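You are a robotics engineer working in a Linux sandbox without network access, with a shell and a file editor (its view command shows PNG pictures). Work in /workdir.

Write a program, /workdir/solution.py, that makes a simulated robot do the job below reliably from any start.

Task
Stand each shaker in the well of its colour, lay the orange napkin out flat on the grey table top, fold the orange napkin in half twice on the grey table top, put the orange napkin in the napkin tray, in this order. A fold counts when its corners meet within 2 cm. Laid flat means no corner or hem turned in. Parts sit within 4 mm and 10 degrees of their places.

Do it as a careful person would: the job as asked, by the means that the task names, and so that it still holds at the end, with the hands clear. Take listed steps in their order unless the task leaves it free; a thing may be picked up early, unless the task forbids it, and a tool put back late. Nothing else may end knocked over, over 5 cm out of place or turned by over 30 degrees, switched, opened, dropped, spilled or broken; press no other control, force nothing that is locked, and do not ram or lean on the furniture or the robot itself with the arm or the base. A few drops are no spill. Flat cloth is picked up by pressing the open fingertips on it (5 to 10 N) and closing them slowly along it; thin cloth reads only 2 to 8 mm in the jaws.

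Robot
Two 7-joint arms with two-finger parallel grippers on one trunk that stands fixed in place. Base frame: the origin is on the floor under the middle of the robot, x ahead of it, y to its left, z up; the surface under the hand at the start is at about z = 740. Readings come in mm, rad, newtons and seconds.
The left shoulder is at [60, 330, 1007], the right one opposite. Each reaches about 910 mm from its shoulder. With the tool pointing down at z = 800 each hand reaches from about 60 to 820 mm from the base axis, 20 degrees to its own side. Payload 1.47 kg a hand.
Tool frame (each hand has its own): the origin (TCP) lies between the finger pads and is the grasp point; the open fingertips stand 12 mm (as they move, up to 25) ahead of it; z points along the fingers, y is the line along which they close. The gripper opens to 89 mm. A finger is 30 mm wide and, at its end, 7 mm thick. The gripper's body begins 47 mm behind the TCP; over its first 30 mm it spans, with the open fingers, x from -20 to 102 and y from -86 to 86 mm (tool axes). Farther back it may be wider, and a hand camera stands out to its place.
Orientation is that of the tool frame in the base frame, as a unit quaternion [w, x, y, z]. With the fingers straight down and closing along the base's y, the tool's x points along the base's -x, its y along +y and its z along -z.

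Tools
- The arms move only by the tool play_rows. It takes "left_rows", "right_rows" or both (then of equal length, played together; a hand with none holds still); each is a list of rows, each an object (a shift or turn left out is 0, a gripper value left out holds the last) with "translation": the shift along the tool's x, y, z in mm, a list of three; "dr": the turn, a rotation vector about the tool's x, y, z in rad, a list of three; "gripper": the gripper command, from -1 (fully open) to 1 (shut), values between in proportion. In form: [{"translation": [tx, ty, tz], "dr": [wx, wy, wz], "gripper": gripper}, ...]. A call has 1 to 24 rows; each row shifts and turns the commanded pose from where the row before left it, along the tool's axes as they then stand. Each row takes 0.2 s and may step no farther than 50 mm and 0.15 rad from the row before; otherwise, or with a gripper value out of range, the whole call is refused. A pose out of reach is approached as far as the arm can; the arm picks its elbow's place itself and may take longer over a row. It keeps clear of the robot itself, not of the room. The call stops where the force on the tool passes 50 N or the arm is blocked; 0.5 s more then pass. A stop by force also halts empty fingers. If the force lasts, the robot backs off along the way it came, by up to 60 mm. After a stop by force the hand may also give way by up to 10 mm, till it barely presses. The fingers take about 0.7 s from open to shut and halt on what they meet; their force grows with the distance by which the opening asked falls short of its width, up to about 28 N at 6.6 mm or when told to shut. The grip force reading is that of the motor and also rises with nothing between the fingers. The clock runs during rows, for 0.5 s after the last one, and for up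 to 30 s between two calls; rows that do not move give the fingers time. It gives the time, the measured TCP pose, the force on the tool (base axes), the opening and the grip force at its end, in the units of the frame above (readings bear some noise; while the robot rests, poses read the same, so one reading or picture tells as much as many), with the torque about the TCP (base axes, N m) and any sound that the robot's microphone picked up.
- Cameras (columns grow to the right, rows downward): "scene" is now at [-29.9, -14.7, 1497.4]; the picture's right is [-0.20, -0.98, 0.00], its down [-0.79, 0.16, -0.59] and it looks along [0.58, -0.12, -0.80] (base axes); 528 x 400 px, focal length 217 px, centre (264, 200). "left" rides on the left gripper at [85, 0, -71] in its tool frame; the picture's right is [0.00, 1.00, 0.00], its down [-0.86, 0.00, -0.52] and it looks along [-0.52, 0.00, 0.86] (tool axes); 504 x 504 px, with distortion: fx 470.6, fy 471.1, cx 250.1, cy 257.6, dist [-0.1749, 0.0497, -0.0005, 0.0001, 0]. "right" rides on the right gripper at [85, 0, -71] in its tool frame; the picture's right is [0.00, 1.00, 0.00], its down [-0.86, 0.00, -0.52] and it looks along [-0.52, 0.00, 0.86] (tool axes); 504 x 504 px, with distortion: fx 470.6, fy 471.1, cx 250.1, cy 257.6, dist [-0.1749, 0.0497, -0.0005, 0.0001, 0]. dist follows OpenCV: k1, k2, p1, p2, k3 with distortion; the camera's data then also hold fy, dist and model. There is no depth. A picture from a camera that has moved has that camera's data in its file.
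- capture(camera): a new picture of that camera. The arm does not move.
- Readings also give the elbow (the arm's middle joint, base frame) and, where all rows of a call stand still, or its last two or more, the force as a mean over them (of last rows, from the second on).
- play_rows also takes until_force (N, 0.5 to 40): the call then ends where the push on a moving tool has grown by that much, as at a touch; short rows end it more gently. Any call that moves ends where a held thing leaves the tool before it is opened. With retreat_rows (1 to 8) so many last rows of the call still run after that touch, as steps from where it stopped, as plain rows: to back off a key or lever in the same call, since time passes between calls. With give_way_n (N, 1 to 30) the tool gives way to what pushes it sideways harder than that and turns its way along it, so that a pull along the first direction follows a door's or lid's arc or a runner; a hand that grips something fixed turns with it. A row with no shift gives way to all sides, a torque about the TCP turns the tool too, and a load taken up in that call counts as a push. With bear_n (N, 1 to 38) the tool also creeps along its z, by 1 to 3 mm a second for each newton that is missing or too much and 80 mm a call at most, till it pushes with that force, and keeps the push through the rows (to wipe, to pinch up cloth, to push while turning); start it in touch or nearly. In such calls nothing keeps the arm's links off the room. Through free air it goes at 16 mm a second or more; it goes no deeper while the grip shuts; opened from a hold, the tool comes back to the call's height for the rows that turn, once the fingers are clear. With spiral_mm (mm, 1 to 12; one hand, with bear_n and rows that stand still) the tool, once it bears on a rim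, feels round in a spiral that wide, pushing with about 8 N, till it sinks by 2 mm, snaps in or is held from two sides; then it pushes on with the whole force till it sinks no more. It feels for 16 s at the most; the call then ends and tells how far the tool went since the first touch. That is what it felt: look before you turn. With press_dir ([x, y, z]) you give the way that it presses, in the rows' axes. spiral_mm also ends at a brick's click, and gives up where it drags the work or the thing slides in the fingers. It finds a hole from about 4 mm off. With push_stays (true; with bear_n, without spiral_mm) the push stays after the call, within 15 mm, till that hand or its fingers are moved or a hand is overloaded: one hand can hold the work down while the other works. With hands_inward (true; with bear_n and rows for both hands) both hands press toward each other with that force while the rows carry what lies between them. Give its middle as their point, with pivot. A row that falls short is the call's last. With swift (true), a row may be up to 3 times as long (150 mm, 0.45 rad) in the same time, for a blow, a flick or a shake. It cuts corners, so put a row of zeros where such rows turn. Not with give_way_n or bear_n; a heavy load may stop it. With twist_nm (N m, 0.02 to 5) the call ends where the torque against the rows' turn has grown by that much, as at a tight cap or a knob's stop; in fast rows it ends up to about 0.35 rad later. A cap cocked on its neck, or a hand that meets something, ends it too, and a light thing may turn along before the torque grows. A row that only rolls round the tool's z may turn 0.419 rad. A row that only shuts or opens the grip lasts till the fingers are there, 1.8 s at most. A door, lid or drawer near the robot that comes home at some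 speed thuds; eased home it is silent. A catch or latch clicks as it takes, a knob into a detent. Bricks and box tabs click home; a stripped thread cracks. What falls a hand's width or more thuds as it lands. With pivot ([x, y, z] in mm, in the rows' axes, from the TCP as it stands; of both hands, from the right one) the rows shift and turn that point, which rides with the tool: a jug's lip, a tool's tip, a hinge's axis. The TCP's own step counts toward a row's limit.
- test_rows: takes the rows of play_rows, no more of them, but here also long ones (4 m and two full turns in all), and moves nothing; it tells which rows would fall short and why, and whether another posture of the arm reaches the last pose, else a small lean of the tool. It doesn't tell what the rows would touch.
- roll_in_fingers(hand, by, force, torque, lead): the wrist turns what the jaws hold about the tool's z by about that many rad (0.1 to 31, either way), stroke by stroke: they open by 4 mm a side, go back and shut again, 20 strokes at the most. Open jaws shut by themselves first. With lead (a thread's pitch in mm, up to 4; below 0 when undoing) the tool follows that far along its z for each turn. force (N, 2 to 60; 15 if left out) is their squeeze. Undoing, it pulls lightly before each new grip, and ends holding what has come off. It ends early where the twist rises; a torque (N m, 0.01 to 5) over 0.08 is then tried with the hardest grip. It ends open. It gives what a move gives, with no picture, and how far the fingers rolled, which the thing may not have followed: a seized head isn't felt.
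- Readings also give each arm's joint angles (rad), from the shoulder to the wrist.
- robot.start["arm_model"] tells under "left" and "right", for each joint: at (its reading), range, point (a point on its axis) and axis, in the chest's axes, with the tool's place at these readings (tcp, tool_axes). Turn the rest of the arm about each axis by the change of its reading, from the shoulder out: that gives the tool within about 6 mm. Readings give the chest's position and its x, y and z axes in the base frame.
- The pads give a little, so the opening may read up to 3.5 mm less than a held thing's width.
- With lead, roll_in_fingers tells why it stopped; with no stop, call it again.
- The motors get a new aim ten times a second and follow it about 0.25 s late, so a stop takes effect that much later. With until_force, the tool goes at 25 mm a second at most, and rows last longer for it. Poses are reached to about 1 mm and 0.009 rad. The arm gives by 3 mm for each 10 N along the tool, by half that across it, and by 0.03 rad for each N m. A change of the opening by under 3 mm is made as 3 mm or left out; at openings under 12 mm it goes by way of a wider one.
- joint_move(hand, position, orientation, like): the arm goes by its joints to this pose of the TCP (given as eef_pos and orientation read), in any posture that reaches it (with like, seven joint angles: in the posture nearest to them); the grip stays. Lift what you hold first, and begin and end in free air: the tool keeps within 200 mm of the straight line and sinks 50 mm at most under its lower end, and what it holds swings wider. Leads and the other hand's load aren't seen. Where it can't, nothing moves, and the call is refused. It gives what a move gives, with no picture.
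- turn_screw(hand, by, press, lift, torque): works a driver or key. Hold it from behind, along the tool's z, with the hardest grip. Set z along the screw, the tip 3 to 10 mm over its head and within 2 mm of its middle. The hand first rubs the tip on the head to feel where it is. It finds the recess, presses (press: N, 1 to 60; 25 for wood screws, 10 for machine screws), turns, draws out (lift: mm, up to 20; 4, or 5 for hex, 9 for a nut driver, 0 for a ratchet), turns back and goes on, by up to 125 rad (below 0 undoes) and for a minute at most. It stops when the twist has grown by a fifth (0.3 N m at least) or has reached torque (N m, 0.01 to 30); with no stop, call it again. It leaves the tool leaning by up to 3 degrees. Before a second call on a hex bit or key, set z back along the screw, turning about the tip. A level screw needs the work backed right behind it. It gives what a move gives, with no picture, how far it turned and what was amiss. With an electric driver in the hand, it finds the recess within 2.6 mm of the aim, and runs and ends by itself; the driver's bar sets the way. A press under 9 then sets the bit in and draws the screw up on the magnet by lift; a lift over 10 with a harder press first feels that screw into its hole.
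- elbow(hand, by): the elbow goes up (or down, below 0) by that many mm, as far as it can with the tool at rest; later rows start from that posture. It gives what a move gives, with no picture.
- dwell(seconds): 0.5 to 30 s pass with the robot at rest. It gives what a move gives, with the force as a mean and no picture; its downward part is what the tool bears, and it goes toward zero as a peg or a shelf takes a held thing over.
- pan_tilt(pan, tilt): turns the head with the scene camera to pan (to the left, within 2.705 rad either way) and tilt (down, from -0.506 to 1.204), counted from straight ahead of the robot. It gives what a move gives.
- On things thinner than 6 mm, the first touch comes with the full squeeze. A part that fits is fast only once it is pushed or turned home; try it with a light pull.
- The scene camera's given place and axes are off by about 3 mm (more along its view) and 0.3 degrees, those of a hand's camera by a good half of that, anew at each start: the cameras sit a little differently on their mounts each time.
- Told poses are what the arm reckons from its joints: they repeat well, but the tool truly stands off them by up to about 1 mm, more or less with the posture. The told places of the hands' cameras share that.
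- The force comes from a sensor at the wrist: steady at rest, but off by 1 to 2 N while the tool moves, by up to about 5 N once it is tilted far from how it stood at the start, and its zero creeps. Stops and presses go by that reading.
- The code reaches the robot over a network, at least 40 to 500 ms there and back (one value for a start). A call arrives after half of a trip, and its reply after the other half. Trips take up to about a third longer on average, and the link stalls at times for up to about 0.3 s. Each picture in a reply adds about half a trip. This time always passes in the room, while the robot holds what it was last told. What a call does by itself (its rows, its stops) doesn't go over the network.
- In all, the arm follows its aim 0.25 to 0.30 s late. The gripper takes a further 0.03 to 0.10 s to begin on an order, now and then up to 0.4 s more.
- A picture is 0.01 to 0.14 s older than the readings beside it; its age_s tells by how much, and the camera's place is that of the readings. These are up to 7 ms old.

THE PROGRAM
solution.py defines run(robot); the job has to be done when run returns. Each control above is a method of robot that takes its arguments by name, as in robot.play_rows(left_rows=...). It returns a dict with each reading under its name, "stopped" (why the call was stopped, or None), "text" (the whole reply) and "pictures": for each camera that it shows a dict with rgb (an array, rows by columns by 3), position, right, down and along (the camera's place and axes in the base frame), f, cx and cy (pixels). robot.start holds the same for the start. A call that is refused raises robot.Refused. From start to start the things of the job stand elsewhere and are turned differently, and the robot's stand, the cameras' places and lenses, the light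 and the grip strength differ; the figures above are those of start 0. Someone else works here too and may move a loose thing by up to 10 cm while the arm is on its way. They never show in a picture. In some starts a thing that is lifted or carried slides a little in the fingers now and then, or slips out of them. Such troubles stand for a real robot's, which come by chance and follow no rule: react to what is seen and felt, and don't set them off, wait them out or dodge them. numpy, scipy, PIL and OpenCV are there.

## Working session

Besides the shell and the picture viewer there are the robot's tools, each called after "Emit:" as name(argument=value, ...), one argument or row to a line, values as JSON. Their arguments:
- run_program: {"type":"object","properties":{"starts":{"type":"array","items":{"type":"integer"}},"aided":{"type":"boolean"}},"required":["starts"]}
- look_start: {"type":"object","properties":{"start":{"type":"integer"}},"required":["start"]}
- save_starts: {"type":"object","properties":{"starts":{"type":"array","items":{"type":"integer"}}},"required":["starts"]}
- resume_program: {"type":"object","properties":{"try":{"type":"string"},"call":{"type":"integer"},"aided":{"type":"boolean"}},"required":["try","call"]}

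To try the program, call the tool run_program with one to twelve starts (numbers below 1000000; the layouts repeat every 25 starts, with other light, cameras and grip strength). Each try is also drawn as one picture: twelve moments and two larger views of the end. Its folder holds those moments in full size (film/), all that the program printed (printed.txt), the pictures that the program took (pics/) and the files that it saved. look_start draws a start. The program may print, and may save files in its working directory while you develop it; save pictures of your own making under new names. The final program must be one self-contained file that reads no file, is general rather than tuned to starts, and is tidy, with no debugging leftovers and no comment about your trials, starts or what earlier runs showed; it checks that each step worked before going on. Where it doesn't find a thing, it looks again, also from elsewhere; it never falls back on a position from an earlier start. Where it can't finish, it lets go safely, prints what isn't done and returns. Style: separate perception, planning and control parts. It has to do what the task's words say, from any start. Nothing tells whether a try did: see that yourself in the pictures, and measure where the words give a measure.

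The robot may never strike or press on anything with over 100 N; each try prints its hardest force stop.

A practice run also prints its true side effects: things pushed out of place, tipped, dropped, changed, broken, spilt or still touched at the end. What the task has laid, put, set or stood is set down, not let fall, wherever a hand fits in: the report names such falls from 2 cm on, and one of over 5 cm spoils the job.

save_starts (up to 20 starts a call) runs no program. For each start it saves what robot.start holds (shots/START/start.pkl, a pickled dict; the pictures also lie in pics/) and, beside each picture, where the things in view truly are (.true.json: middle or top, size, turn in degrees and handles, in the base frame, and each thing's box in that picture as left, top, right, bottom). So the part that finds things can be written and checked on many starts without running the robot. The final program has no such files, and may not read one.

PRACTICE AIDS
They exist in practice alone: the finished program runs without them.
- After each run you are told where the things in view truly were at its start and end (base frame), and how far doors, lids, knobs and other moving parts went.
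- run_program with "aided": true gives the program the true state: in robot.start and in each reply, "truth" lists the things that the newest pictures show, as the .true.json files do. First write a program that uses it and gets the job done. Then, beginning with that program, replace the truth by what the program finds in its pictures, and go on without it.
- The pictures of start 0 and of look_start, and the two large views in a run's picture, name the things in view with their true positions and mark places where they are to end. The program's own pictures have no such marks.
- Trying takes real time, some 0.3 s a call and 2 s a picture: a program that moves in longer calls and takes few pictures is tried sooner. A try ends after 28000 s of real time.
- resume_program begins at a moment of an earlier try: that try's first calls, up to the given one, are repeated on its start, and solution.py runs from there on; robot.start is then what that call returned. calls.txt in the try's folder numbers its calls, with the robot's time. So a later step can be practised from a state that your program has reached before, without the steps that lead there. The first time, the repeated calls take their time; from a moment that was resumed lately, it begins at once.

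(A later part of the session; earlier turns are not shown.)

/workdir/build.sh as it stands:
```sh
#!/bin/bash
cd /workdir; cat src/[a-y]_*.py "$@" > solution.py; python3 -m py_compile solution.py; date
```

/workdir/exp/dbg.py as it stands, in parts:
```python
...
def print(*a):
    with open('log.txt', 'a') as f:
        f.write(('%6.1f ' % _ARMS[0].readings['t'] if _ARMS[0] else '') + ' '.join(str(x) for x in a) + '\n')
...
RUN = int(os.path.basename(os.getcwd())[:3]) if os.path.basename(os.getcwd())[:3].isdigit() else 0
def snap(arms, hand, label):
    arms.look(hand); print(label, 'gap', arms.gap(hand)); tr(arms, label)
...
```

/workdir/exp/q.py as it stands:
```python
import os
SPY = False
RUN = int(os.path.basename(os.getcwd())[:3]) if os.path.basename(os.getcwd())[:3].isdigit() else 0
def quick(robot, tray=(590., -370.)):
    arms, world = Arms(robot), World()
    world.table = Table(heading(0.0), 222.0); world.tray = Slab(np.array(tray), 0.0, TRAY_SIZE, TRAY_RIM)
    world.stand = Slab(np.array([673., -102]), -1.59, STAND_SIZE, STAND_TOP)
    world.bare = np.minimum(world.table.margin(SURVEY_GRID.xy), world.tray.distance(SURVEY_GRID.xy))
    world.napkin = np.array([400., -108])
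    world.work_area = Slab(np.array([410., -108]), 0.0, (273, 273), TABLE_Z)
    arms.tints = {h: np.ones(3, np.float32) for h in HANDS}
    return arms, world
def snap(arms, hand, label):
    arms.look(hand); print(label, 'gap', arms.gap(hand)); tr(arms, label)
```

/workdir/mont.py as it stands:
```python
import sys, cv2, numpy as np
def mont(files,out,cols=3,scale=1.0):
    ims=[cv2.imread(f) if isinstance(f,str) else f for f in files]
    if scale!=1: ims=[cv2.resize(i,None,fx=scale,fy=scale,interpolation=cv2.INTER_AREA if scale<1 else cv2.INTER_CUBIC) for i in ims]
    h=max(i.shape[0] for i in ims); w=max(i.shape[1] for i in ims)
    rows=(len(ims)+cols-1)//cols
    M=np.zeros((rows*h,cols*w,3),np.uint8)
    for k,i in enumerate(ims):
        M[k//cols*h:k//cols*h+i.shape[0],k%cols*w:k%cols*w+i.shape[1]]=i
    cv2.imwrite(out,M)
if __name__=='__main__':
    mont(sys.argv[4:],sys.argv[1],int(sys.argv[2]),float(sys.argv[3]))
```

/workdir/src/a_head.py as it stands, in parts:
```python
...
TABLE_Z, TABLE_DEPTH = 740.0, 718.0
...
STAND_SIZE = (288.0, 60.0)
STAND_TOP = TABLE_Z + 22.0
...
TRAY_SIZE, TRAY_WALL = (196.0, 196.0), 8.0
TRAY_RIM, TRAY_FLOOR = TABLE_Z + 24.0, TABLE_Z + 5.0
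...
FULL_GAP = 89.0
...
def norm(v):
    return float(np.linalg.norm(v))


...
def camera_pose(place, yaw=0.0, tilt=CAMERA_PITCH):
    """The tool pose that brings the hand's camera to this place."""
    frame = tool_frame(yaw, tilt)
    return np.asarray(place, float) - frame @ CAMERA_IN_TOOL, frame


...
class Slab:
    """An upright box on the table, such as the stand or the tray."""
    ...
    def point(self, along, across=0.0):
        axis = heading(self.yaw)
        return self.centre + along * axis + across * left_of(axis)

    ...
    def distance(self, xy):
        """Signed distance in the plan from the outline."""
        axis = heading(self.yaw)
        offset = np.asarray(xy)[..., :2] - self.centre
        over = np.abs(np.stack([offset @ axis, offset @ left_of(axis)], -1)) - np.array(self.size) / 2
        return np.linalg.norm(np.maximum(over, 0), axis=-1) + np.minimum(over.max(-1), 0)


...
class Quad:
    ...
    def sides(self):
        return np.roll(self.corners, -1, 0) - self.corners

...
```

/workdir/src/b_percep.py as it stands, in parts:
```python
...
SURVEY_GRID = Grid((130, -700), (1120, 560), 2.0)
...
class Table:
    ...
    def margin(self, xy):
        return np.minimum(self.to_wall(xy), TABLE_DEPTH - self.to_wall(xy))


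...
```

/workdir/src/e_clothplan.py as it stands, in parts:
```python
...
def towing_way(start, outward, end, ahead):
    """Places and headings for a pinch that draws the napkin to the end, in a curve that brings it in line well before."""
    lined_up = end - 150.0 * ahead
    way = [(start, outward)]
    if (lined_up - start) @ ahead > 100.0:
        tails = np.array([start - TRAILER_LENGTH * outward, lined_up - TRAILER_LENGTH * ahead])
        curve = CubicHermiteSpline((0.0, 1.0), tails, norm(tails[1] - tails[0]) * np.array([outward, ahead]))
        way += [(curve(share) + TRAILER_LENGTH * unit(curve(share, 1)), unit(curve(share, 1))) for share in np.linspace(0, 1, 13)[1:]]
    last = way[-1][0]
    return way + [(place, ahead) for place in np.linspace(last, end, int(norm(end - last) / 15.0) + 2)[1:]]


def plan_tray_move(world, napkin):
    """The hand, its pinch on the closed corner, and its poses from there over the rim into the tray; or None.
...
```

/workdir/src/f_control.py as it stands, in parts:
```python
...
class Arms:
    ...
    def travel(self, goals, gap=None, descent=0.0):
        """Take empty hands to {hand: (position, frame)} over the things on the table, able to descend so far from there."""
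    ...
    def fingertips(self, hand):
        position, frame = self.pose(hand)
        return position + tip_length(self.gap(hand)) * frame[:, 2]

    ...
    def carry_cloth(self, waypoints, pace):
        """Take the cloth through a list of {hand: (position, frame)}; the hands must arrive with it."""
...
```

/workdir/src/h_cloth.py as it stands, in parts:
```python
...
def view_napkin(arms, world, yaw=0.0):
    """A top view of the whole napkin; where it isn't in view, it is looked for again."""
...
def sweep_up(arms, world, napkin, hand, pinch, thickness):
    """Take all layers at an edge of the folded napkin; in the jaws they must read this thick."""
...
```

View /workdir/m0.png

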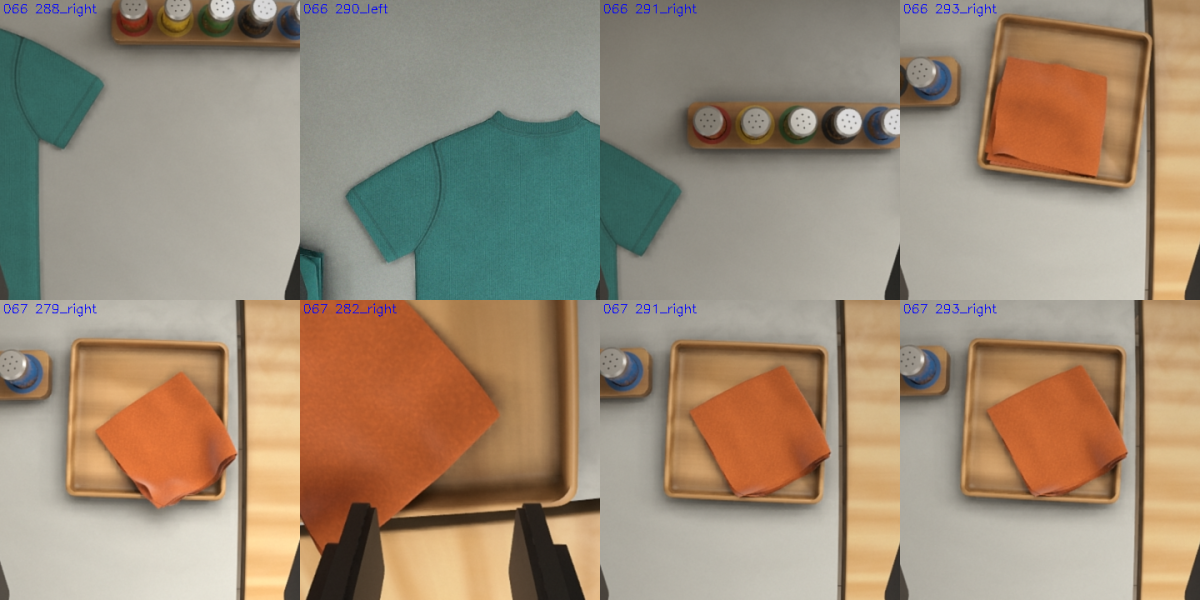

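```bash
cd /workdir && for r in 066 067; do sed 's/array//g; s/, */,/g; s/  */ /g; s/(\[ */[/g; s/\])/]/g' runs/${r}_start22/log.txt | sed -E 's/ mid \[.*//' | cut -c1-150 | head -19; done; ls runs/066_start22/film; tail -42 runs/066_start22/calls.txt | sed -n '12,26p'; cat runs/066_start22/printed.txt | head
```

```text
 382.5 n0382.png area 0.251 len [139.4 137.3 133.4 133.5] gaps [4.1 5.3 0.6 0.5] dents [4.7 1.3 1. 3.6] rum 680
 382.5 TRUTH [[377,15,744],[382,21,744],[383,6,761],[376,10,743]] 0.26 761.0 sides [8,23,20,5] diag 20 13
 382.5 > press_hem call 2 []
 391.2 rub ('r',(12.0,37.0),[405.9,-9.5,768.2],37.1,[-0.4,-0.2,6.5])
 394.2 rub ('r',(37.0,12.0),[405.4,-20.3,769. ],11.2,[-0.9,1. ,6.8])
 397.2 rub ('r',(12.0,37.0),[405.6,-8.7,768.2],37.6,[-0.6,-0.8,5.8])
 401.9 = find_tray Slab(centre=[676.,-424.],yaw=0.0,size=(196.0,196.0),top=764.0)
 405.9 n0405.png area 0.253 len [141. 138.2 135.3 131.3] gaps [2.7 5.3 1. 1.1] dents [1.3 1.8 1.2 0.9] rum 80
 405.9 TRUTH [[377,12,742],[380,17,743],[376,5,745],[376,7,741]] 0.27 757.0 sides [6,13,4,5] diag 8 11
 405.9 > put_in_tray call 14 []
 415.4 rub ('r',(33.0,0.0),[492.4,-106.9,767.5],2.4,[0.2,-0.7,8.2])
 425.0 carry ('r',[-1.9,0.8,-2.9],2.4)
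 431.2 = find_tray None
 438.7 = find_tray None
 446.9 = find_tray None
 446.9 = survey ['stand','tray']
 453.7 n0453.png area 0.250 len [144.6 128.2 134.2 138.3] gaps [6.4 2.9 4.4 5.1] dents [1.3 1. 2.4 1.8] rum 664
 453.7 TRUTH [[636,-335,755],[646,-333,751],[643,-344,754],[632,-340,759]] 0.26 767.0 sides [11,12,13,8] diag 11 18
 453.7 DONE
 382.5 n0382.png area 0.251 len [139.5 137.3 133.6 133.9] gaps [4.2 5.2 0.8 0.1] dents [3.9 1.4 1.2 3.6] rum 661
 382.5 TRUTH [[377,15,744],[382,21,744],[383,6,761],[376,10,743]] 0.26 761.0 sides [8,23,20,5] diag 20 13
 382.5 > press_hem call 2 []
 391.5 rub ('r',(12.0,37.0),[405.9,-8.9,768.2],36.8,[0. ,-0.6,5.7])
 394.5 rub ('r',(37.0,12.0),[405.7,-20. ,768.8],9.6,[0.3,1.6,5.9])
 397.5 rub ('r',(12.0,37.0),[405.7,-8.6,768.2],36.8,[0.2,-0.7,5.6])
 402.1 = find_tray Slab(centre=[675.8,-423.2],yaw=-0.02940329580529255,size=(196.0,196.0),top=764.0)
 406.2 n0406.png area 0.250 len [138.1 137.4 135.3 132.3] gaps [2.6 4.8 0.6 2.1] dents [1.1 1.5 1.3 0.8] rum 29
 406.2 TRUTH [[376,17,741],[379,22,742],[378,11,743],[376,12,741]] 0.26 758.0 sides [6,11,3,5] diag 7 10
 406.2 > put_in_tray call 14 []
 416.0 rub ('r',(42.0,0.0),[488.2,-88.7,767.1],3.5,[-0.7,0.6,10.3])
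 426.0 carry ('r',[-3.9,-1.3,-2.8],3.5)
 432.7 = find_tray Slab(centre=[675.,-424.],yaw=0.0,size=(196.0,196.0),top=764.0)
 435.0 n0435.png area 0.239 len [127.3 136.2 139.3 131.8] gaps [ 7.9 12.7 6. 4.8] dents [4.7 5.1 2.6 1.9] rum 678
 435.0 TRUTH [[573,-441,786],[572,-435,788],[575,-441,787],[575,-447,784]] 0.24 791.0 sides [6,7,7,7] diag 2 13
 435.0 > put_in_tray call 27 []
 445.5 rub ('r',(42.0,0.0),[704.7,-462.7,772.7],6.4,[1.5,0.2,8.9])
 447.5 carry ('r',[-1.4,1.2,-4. ],3.2)
 453.8 = find_tray Slab(centre=[669.4,-421.4],yaw=-0.041642518385024196,size=(196.0,196.0),top=764.0)
00_378s.png
01_378s.png
02_398s.png
03_398s.png
04_398s.png
05_421s.png
06_421s.png
07_434s.png
08_434s.png
09_434s.png
10_454s.png
11_454s.png
221 401.9 s capture
222 405.9 s play_rows
223 406.0 s capture
224 408.8 s play_rows
225 408.9 s test_rows
226 408.9 s capture
227 410.5 s play_rows
228 412.0 s play_rows
229 415.4 s play_rows
230 421.0 s play_rows
231 425.0 s play_rows
232 427.1 s play_rows
233 428.6 s play_rows
234 431.2 s play_rows
235 431.2 s capture
```

View /workdir/runs/066_start22/film.png

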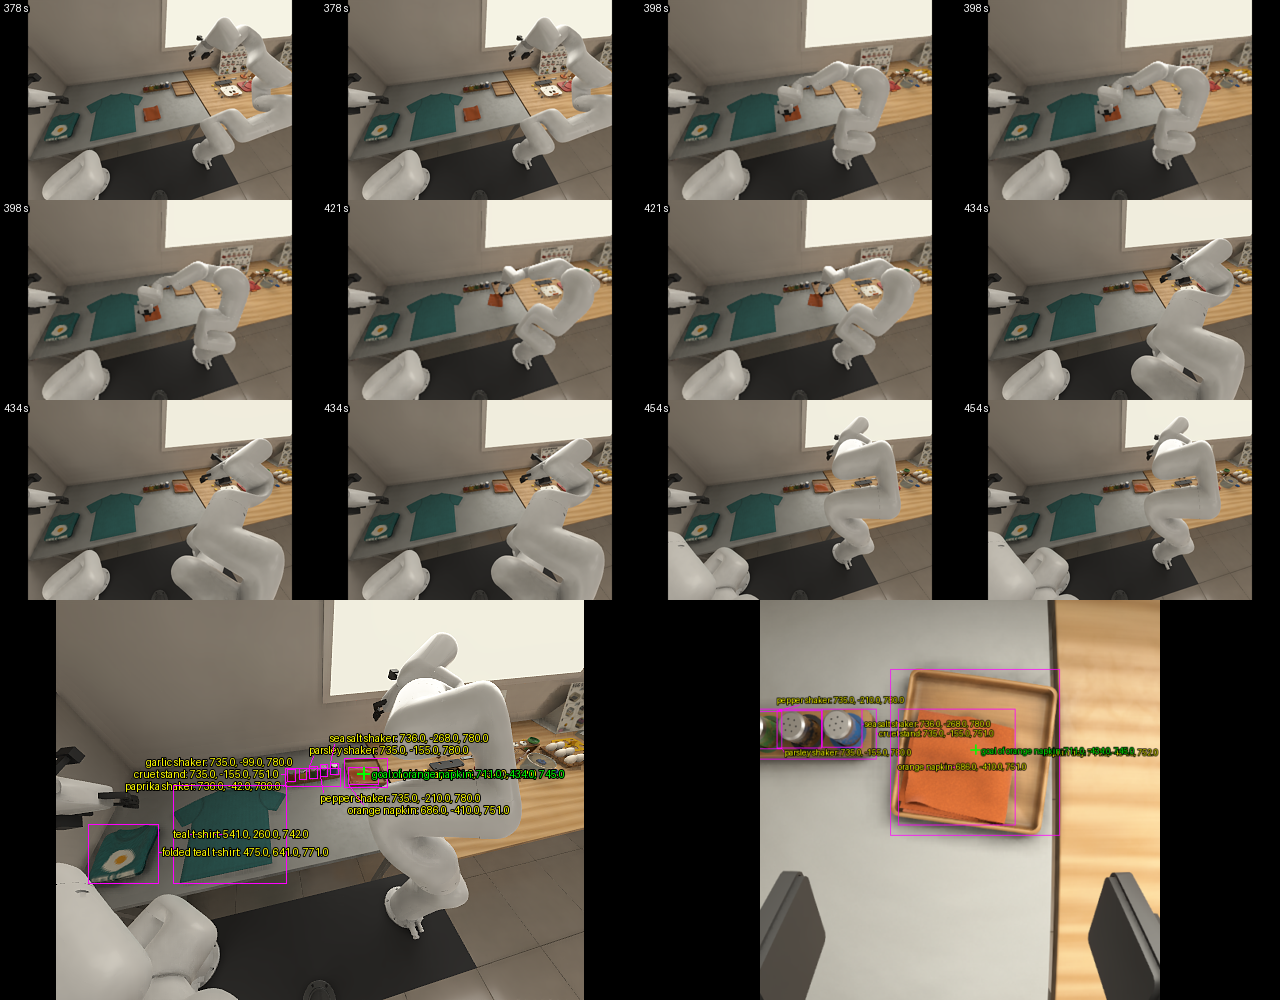

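```bash
cd /workdir && sed -i 's/lined_up = end - 150.0 \* ahead/lined_up = end - 245.0 * ahead/; s/if (lined_up - start) @ ahead > 100.0:/if (lined_up - start) @ ahead > 60.0:/' src/e_clothplan.py && cat > exp/e82.py <<'E'
def ttr(arms):
    print('   TRAY', [(t['centre'], t['yaw']) for t in arms.readings.get('truth') or [] if t['name'] == 'napkin tray' and 'centre' in t])
def run(robot):
    global CORNER_DEPTHS, TRAY_WAY
    arms, world = quick(robot)
    world.tray = Slab(np.array((678., -423)), -0.03, TRAY_SIZE, TRAY_RIM)
    world.stand = Slab(np.array([735., -155.]), -1.57, STAND_SIZE, STAND_TOP)
    world.work_area = Slab(np.array((442., -132)), 0.0, (273, 273), TABLE_Z)
    world.bare = np.minimum(world.table.margin(SURVEY_GRID.xy), world.tray.distance(SURVEY_GRID.xy))
    world.napkin, world.creases = world.work_area.point(0, 70), [np.array([1., 0]), np.array([0., -1])]
    depth, TRAY_WAY = VARIANTS[RUN]
    CORNER_DEPTHS = (depth,)
    try:
        napkin = view_napkin(arms, world)
        hand, pinch, way = plan_tray_move(world, napkin)
        sweep_up(arms, world, napkin, hand, pinch, 1.3)
        left = [norm(p[0][:2] - way[-1][0][:2]) for p in way]
        i0 = 0
        for k, stop in enumerate((205, 145, 85, 1)):
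            i1 = next(i for i, l in enumerate(left) if l < stop) + 1
            arms.carry_cloth([{hand: pose} for pose in way[i0:i1]], 16.0); i0 = i1
            if k == 0: arms.travel({'left': camera_pose((540, -30, 950), -1.35, 1.45)}, FULL_GAP)
            snap(arms, 'left', 'at %s' % arms.fingertips(hand))
        ttr(arms)
    except Exception as t:
        print('TROUBLE', traceback.format_exc()[-700:])
LOW = TRAY_WAY
HIGH = ((0, 12), (10, 18), (40, 45), (90, 75), (215, 72), (270, 16))
VARIANTS = {68: (36., LOW), 69: (36., HIGH), 70: (27., HIGH)}
E
./build.sh exp/dbg.py exp/q.py exp/e82.py
```

```text
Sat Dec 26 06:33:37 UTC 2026
```

Emit:
resume_program(
  try="064_start22",
  call=208,
  aided=true,
)

```text
start 22: the program ran to its end; ended at 409 s after 18 calls; force stops 0; side effects: table napkin is still touched; picture: runs/068_start22/film.png
truly, at the start (base frame, mm): cruet stand middle [735.0, -155.0, 751.0], turned -90.0 degrees; paprika shaker middle [634.0, -156.0, 772.0], turned -97.0 degrees; garlic shaker middle [863.0, -182.0, 772.0], turned 147.0 degrees; parsley shaker middle [725.0, 56.0, 772.0], turned -86.0 degrees; pepper shaker middle [546.0, -161.0, 772.0], turned -33.0 degrees; sea salt shaker middle [576.0, -86.0, 772.0], turned 7.0 degrees; orange napkin middle [398.0, -393.0, 757.0], its own corners [[376.0, -305.0, 748.0], [326.0, -451.0, 745.0], [402.0, -476.0, 741.0], [475.0, -295.0, 741.0]], 36% lying open; grey table top top [630.0, 125.0, 740.0], turned 90.0 degrees; napkin tray top [679.0, -423.0, 745.0], turned -92.0 degrees; napkin tray middle [679.0, -423.0, 752.0], turned -92.0 degrees; teal t-shirt middle [541.0, 260.0, 742.0], its own corners (two of the hem, then the upper outer ends)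 [[309.0, 94.0, 742.0], [309.0, 427.0, 742.0], [656.0, 513.0, 743.0], [656.0, 8.0, 743.0]], the middle of its top edge [744.0, 260.0, 742.0], 100% lying open
truly, at the end (base frame, mm): cruet stand middle [735.0, -155.0, 751.0], turned -90.0 degrees; paprika shaker middle [736.0, -42.0, 780.0], turned -91.0 degrees; garlic shaker middle [735.0, -99.0, 780.0], turned -145.0 degrees; parsley shaker middle [735.0, -155.0, 780.0], turned -52.0 degrees; pepper shaker middle [735.0, -210.0, 780.0], turned 17.0 degrees; sea salt shaker middle [736.0, -268.0, 780.0], turned 47.0 degrees; orange napkin middle [657.0, -449.0, 751.0], its own corners [[583.0, -429.0, 775.0], [583.0, -421.0, 775.0], [589.0, -425.0, 776.0], [583.0, -433.0, 773.0]], 23% lying open; napkin tray top [679.0, -423.0, 745.0], turned -92.0 degrees; napkin tray middle [679.0, -423.0, 752.0], turned -92.0 degrees; thumb nut middle [645.0, -765.0, 748.0], turned 90.0 degrees; thumb nut middle [585.0, -765.0, 748.0], turned 90.0 degrees; spacer sleeve middle [525.0, -765.0, 753.0], turned -90.0 degrees; teal t-shirt middle [541.0, 260.0, 742.0], its own corners (two of the hem, then the upper outer ends) [[309.0, 94.0, 742.0], [309.0, 427.0, 742.0], [656.0, 513.0, 743.0], [656.0, 8.0, 743.0]], the middle of its top edge [744.0, 260.0, 742.0], 100% lying open; spacer sleeve middle [475.0, -765.0, 753.0], turned -90.0 degrees; bridge plate middle [661.0, -905.0, 758.0], turned -90.0 degrees
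```

Emit:
resume_program(
  try="064_start22",
  call=208,
  aided=true,
)

```text
start 22: the program ran to its end; ended at 411 s after 18 calls; force stops 0; side effects: table napkin is still touched; picture: runs/069_start22/film.png
truly, at the start (base frame, mm): cruet stand middle [735.0, -155.0, 751.0], turned -90.0 degrees; paprika shaker middle [634.0, -156.0, 772.0], turned -97.0 degrees; garlic shaker middle [863.0, -182.0, 772.0], turned 147.0 degrees; parsley shaker middle [725.0, 56.0, 772.0], turned -86.0 degrees; pepper shaker middle [546.0, -161.0, 772.0], turned -33.0 degrees; sea salt shaker middle [576.0, -86.0, 772.0], turned 7.0 degrees; orange napkin middle [398.0, -393.0, 757.0], its own corners [[376.0, -305.0, 748.0], [326.0, -451.0, 745.0], [402.0, -476.0, 741.0], [475.0, -295.0, 741.0]], 36% lying open; grey table top top [630.0, 125.0, 740.0], turned 90.0 degrees; napkin tray top [679.0, -423.0, 745.0], turned -92.0 degrees; napkin tray middle [679.0, -423.0, 752.0], turned -92.0 degrees; teal t-shirt middle [541.0, 260.0, 742.0], its own corners (two of the hem, then the upper outer ends) [[309.0, 94.0, 742.0], [309.0, 427.0, 742.0], [656.0, 513.0, 743.0], [656.0, 8.0, 743.0]], the middle of its top edge [744.0, 260.0, 742.0], 100% lying open
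truly, at the end (base frame, mm): cruet stand middle [735.0, -155.0, 751.0], turned -90.0 degrees; paprika shaker middle [736.0, -42.0, 780.0], turned -91.0 degrees; garlic shaker middle [735.0, -99.0, 780.0], turned -145.0 degrees; parsley shaker middle [735.0, -155.0, 780.0], turned -52.0 degrees; pepper shaker middle [735.0, -210.0, 780.0], turned 17.0 degrees; sea salt shaker middle [736.0, -268.0, 780.0], turned 47.0 degrees; orange napkin middle [661.0, -440.0, 750.0], its own corners [[588.0, -403.0, 766.0], [588.0, -397.0, 766.0], [595.0, -402.0, 768.0], [588.0, -409.0, 764.0]], 24% lying open; napkin tray top [679.0, -423.0, 745.0], turned -92.0 degrees; napkin tray middle [679.0, -423.0, 752.0], turned -92.0 degrees; thumb nut middle [645.0, -765.0, 748.0], turned 90.0 degrees; thumb nut middle [585.0, -765.0, 748.0], turned 90.0 degrees; spacer sleeve middle [525.0, -765.0, 753.0], turned -90.0 degrees; teal t-shirt middle [541.0, 260.0, 742.0], its own corners (two of the hem, then the upper outer ends) [[309.0, 94.0, 742.0], [309.0, 427.0, 742.0], [656.0, 513.0, 743.0], [656.0, 8.0, 743.0]], the middle of its top edge [744.0, 260.0, 742.0], 100% lying open; spacer sleeve middle [475.0, -765.0, 753.0], turned -90.0 degrees; bridge plate middle [661.0, -905.0, 758.0], turned -90.0 degrees
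```

```bash
cd /workdir && cat > sidev.sh <<'E'
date; ds=$(ls -d runs/* | tail -$1); for d in $ds; do grep -E 'TRUTH at|TRAY|TROUB|Error|rub' $d/log.txt | sed 's/array//g; s/, */,/g; s/  */ /g; s/ sides.*//' | cut -c1-150; done
python3 - $ds <<'PY'
import sys,glob,cv2
from mont import mont
fs=[]
for d in sys.argv[1:]: fs+=[cv2.imread(f)[40:400,70:470] for f in sorted(glob.glob(d+'/pics/*.png'))[-4:]]
mont(fs,'m0.png',4,0.85)
PY
E
bash sidev.sh 2
```

```text
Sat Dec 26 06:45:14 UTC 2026
 392.2 rub ('r',(42.0,0.0),([485.6,-95. ,767. ]),3.2,([-0.8,-0.2,9.3]))
 403.9 TRUTH at [ 582.9 -325.1 778.1] [[434,-304,744],[436,-297,744],[443,-307,758],[435,-308,743]] 0.23 795.0
 405.5 TRUTH at [ 624.3 -365.8 783.4] [[474,-342,743],[476,-336,743],[482,-343,757],[476,-346,742]] 0.23 800.0
 407.2 TRUTH at [ 673.1 -417. 776.8] [[526,-382,741],[527,-375,742],[529,-380,751],[527,-386,740]] 0.24 793.0
 408.9 TRUTH at [ 723.3 -471.1 752.1] [[583,-429,775],[583,-421,775],[589,-425,776],[583,-433,773]] 0.23 785.0
 408.9 TRAY [([679.0,-423.0,752.0],-92.0)]
 392.2 rub ('r',(42.0,0.0),([486.8,-95.4,767. ]),5.1,([-0.1,-1.3,9.8]))
 403.9 TRUTH at [ 582.6 -323.5 808.3] [[454,-307,744],[456,-301,744],[462,-310,758],[456,-312,743]] 0.2 824.0
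 405.8 TRUTH at [ 624.9 -365.2 813.5] [[491,-342,742],[491,-336,742],[497,-343,754],[493,-347,741]] 0.21 829.0
 407.7 TRUTH at [ 673.1 -417.9 804.1] [[534,-376,741],[535,-371,742],[536,-376,749],[536,-381,741]] 0.23 820.0
 410.6 TRUTH at [ 722.4 -470.9 752.3] [[588,-403,766],[588,-397,766],[595,-402,768],[588,-409,764]] 0.24 778.0
 410.6 TRAY [([679.0,-423.0,752.0],-92.0)]
```

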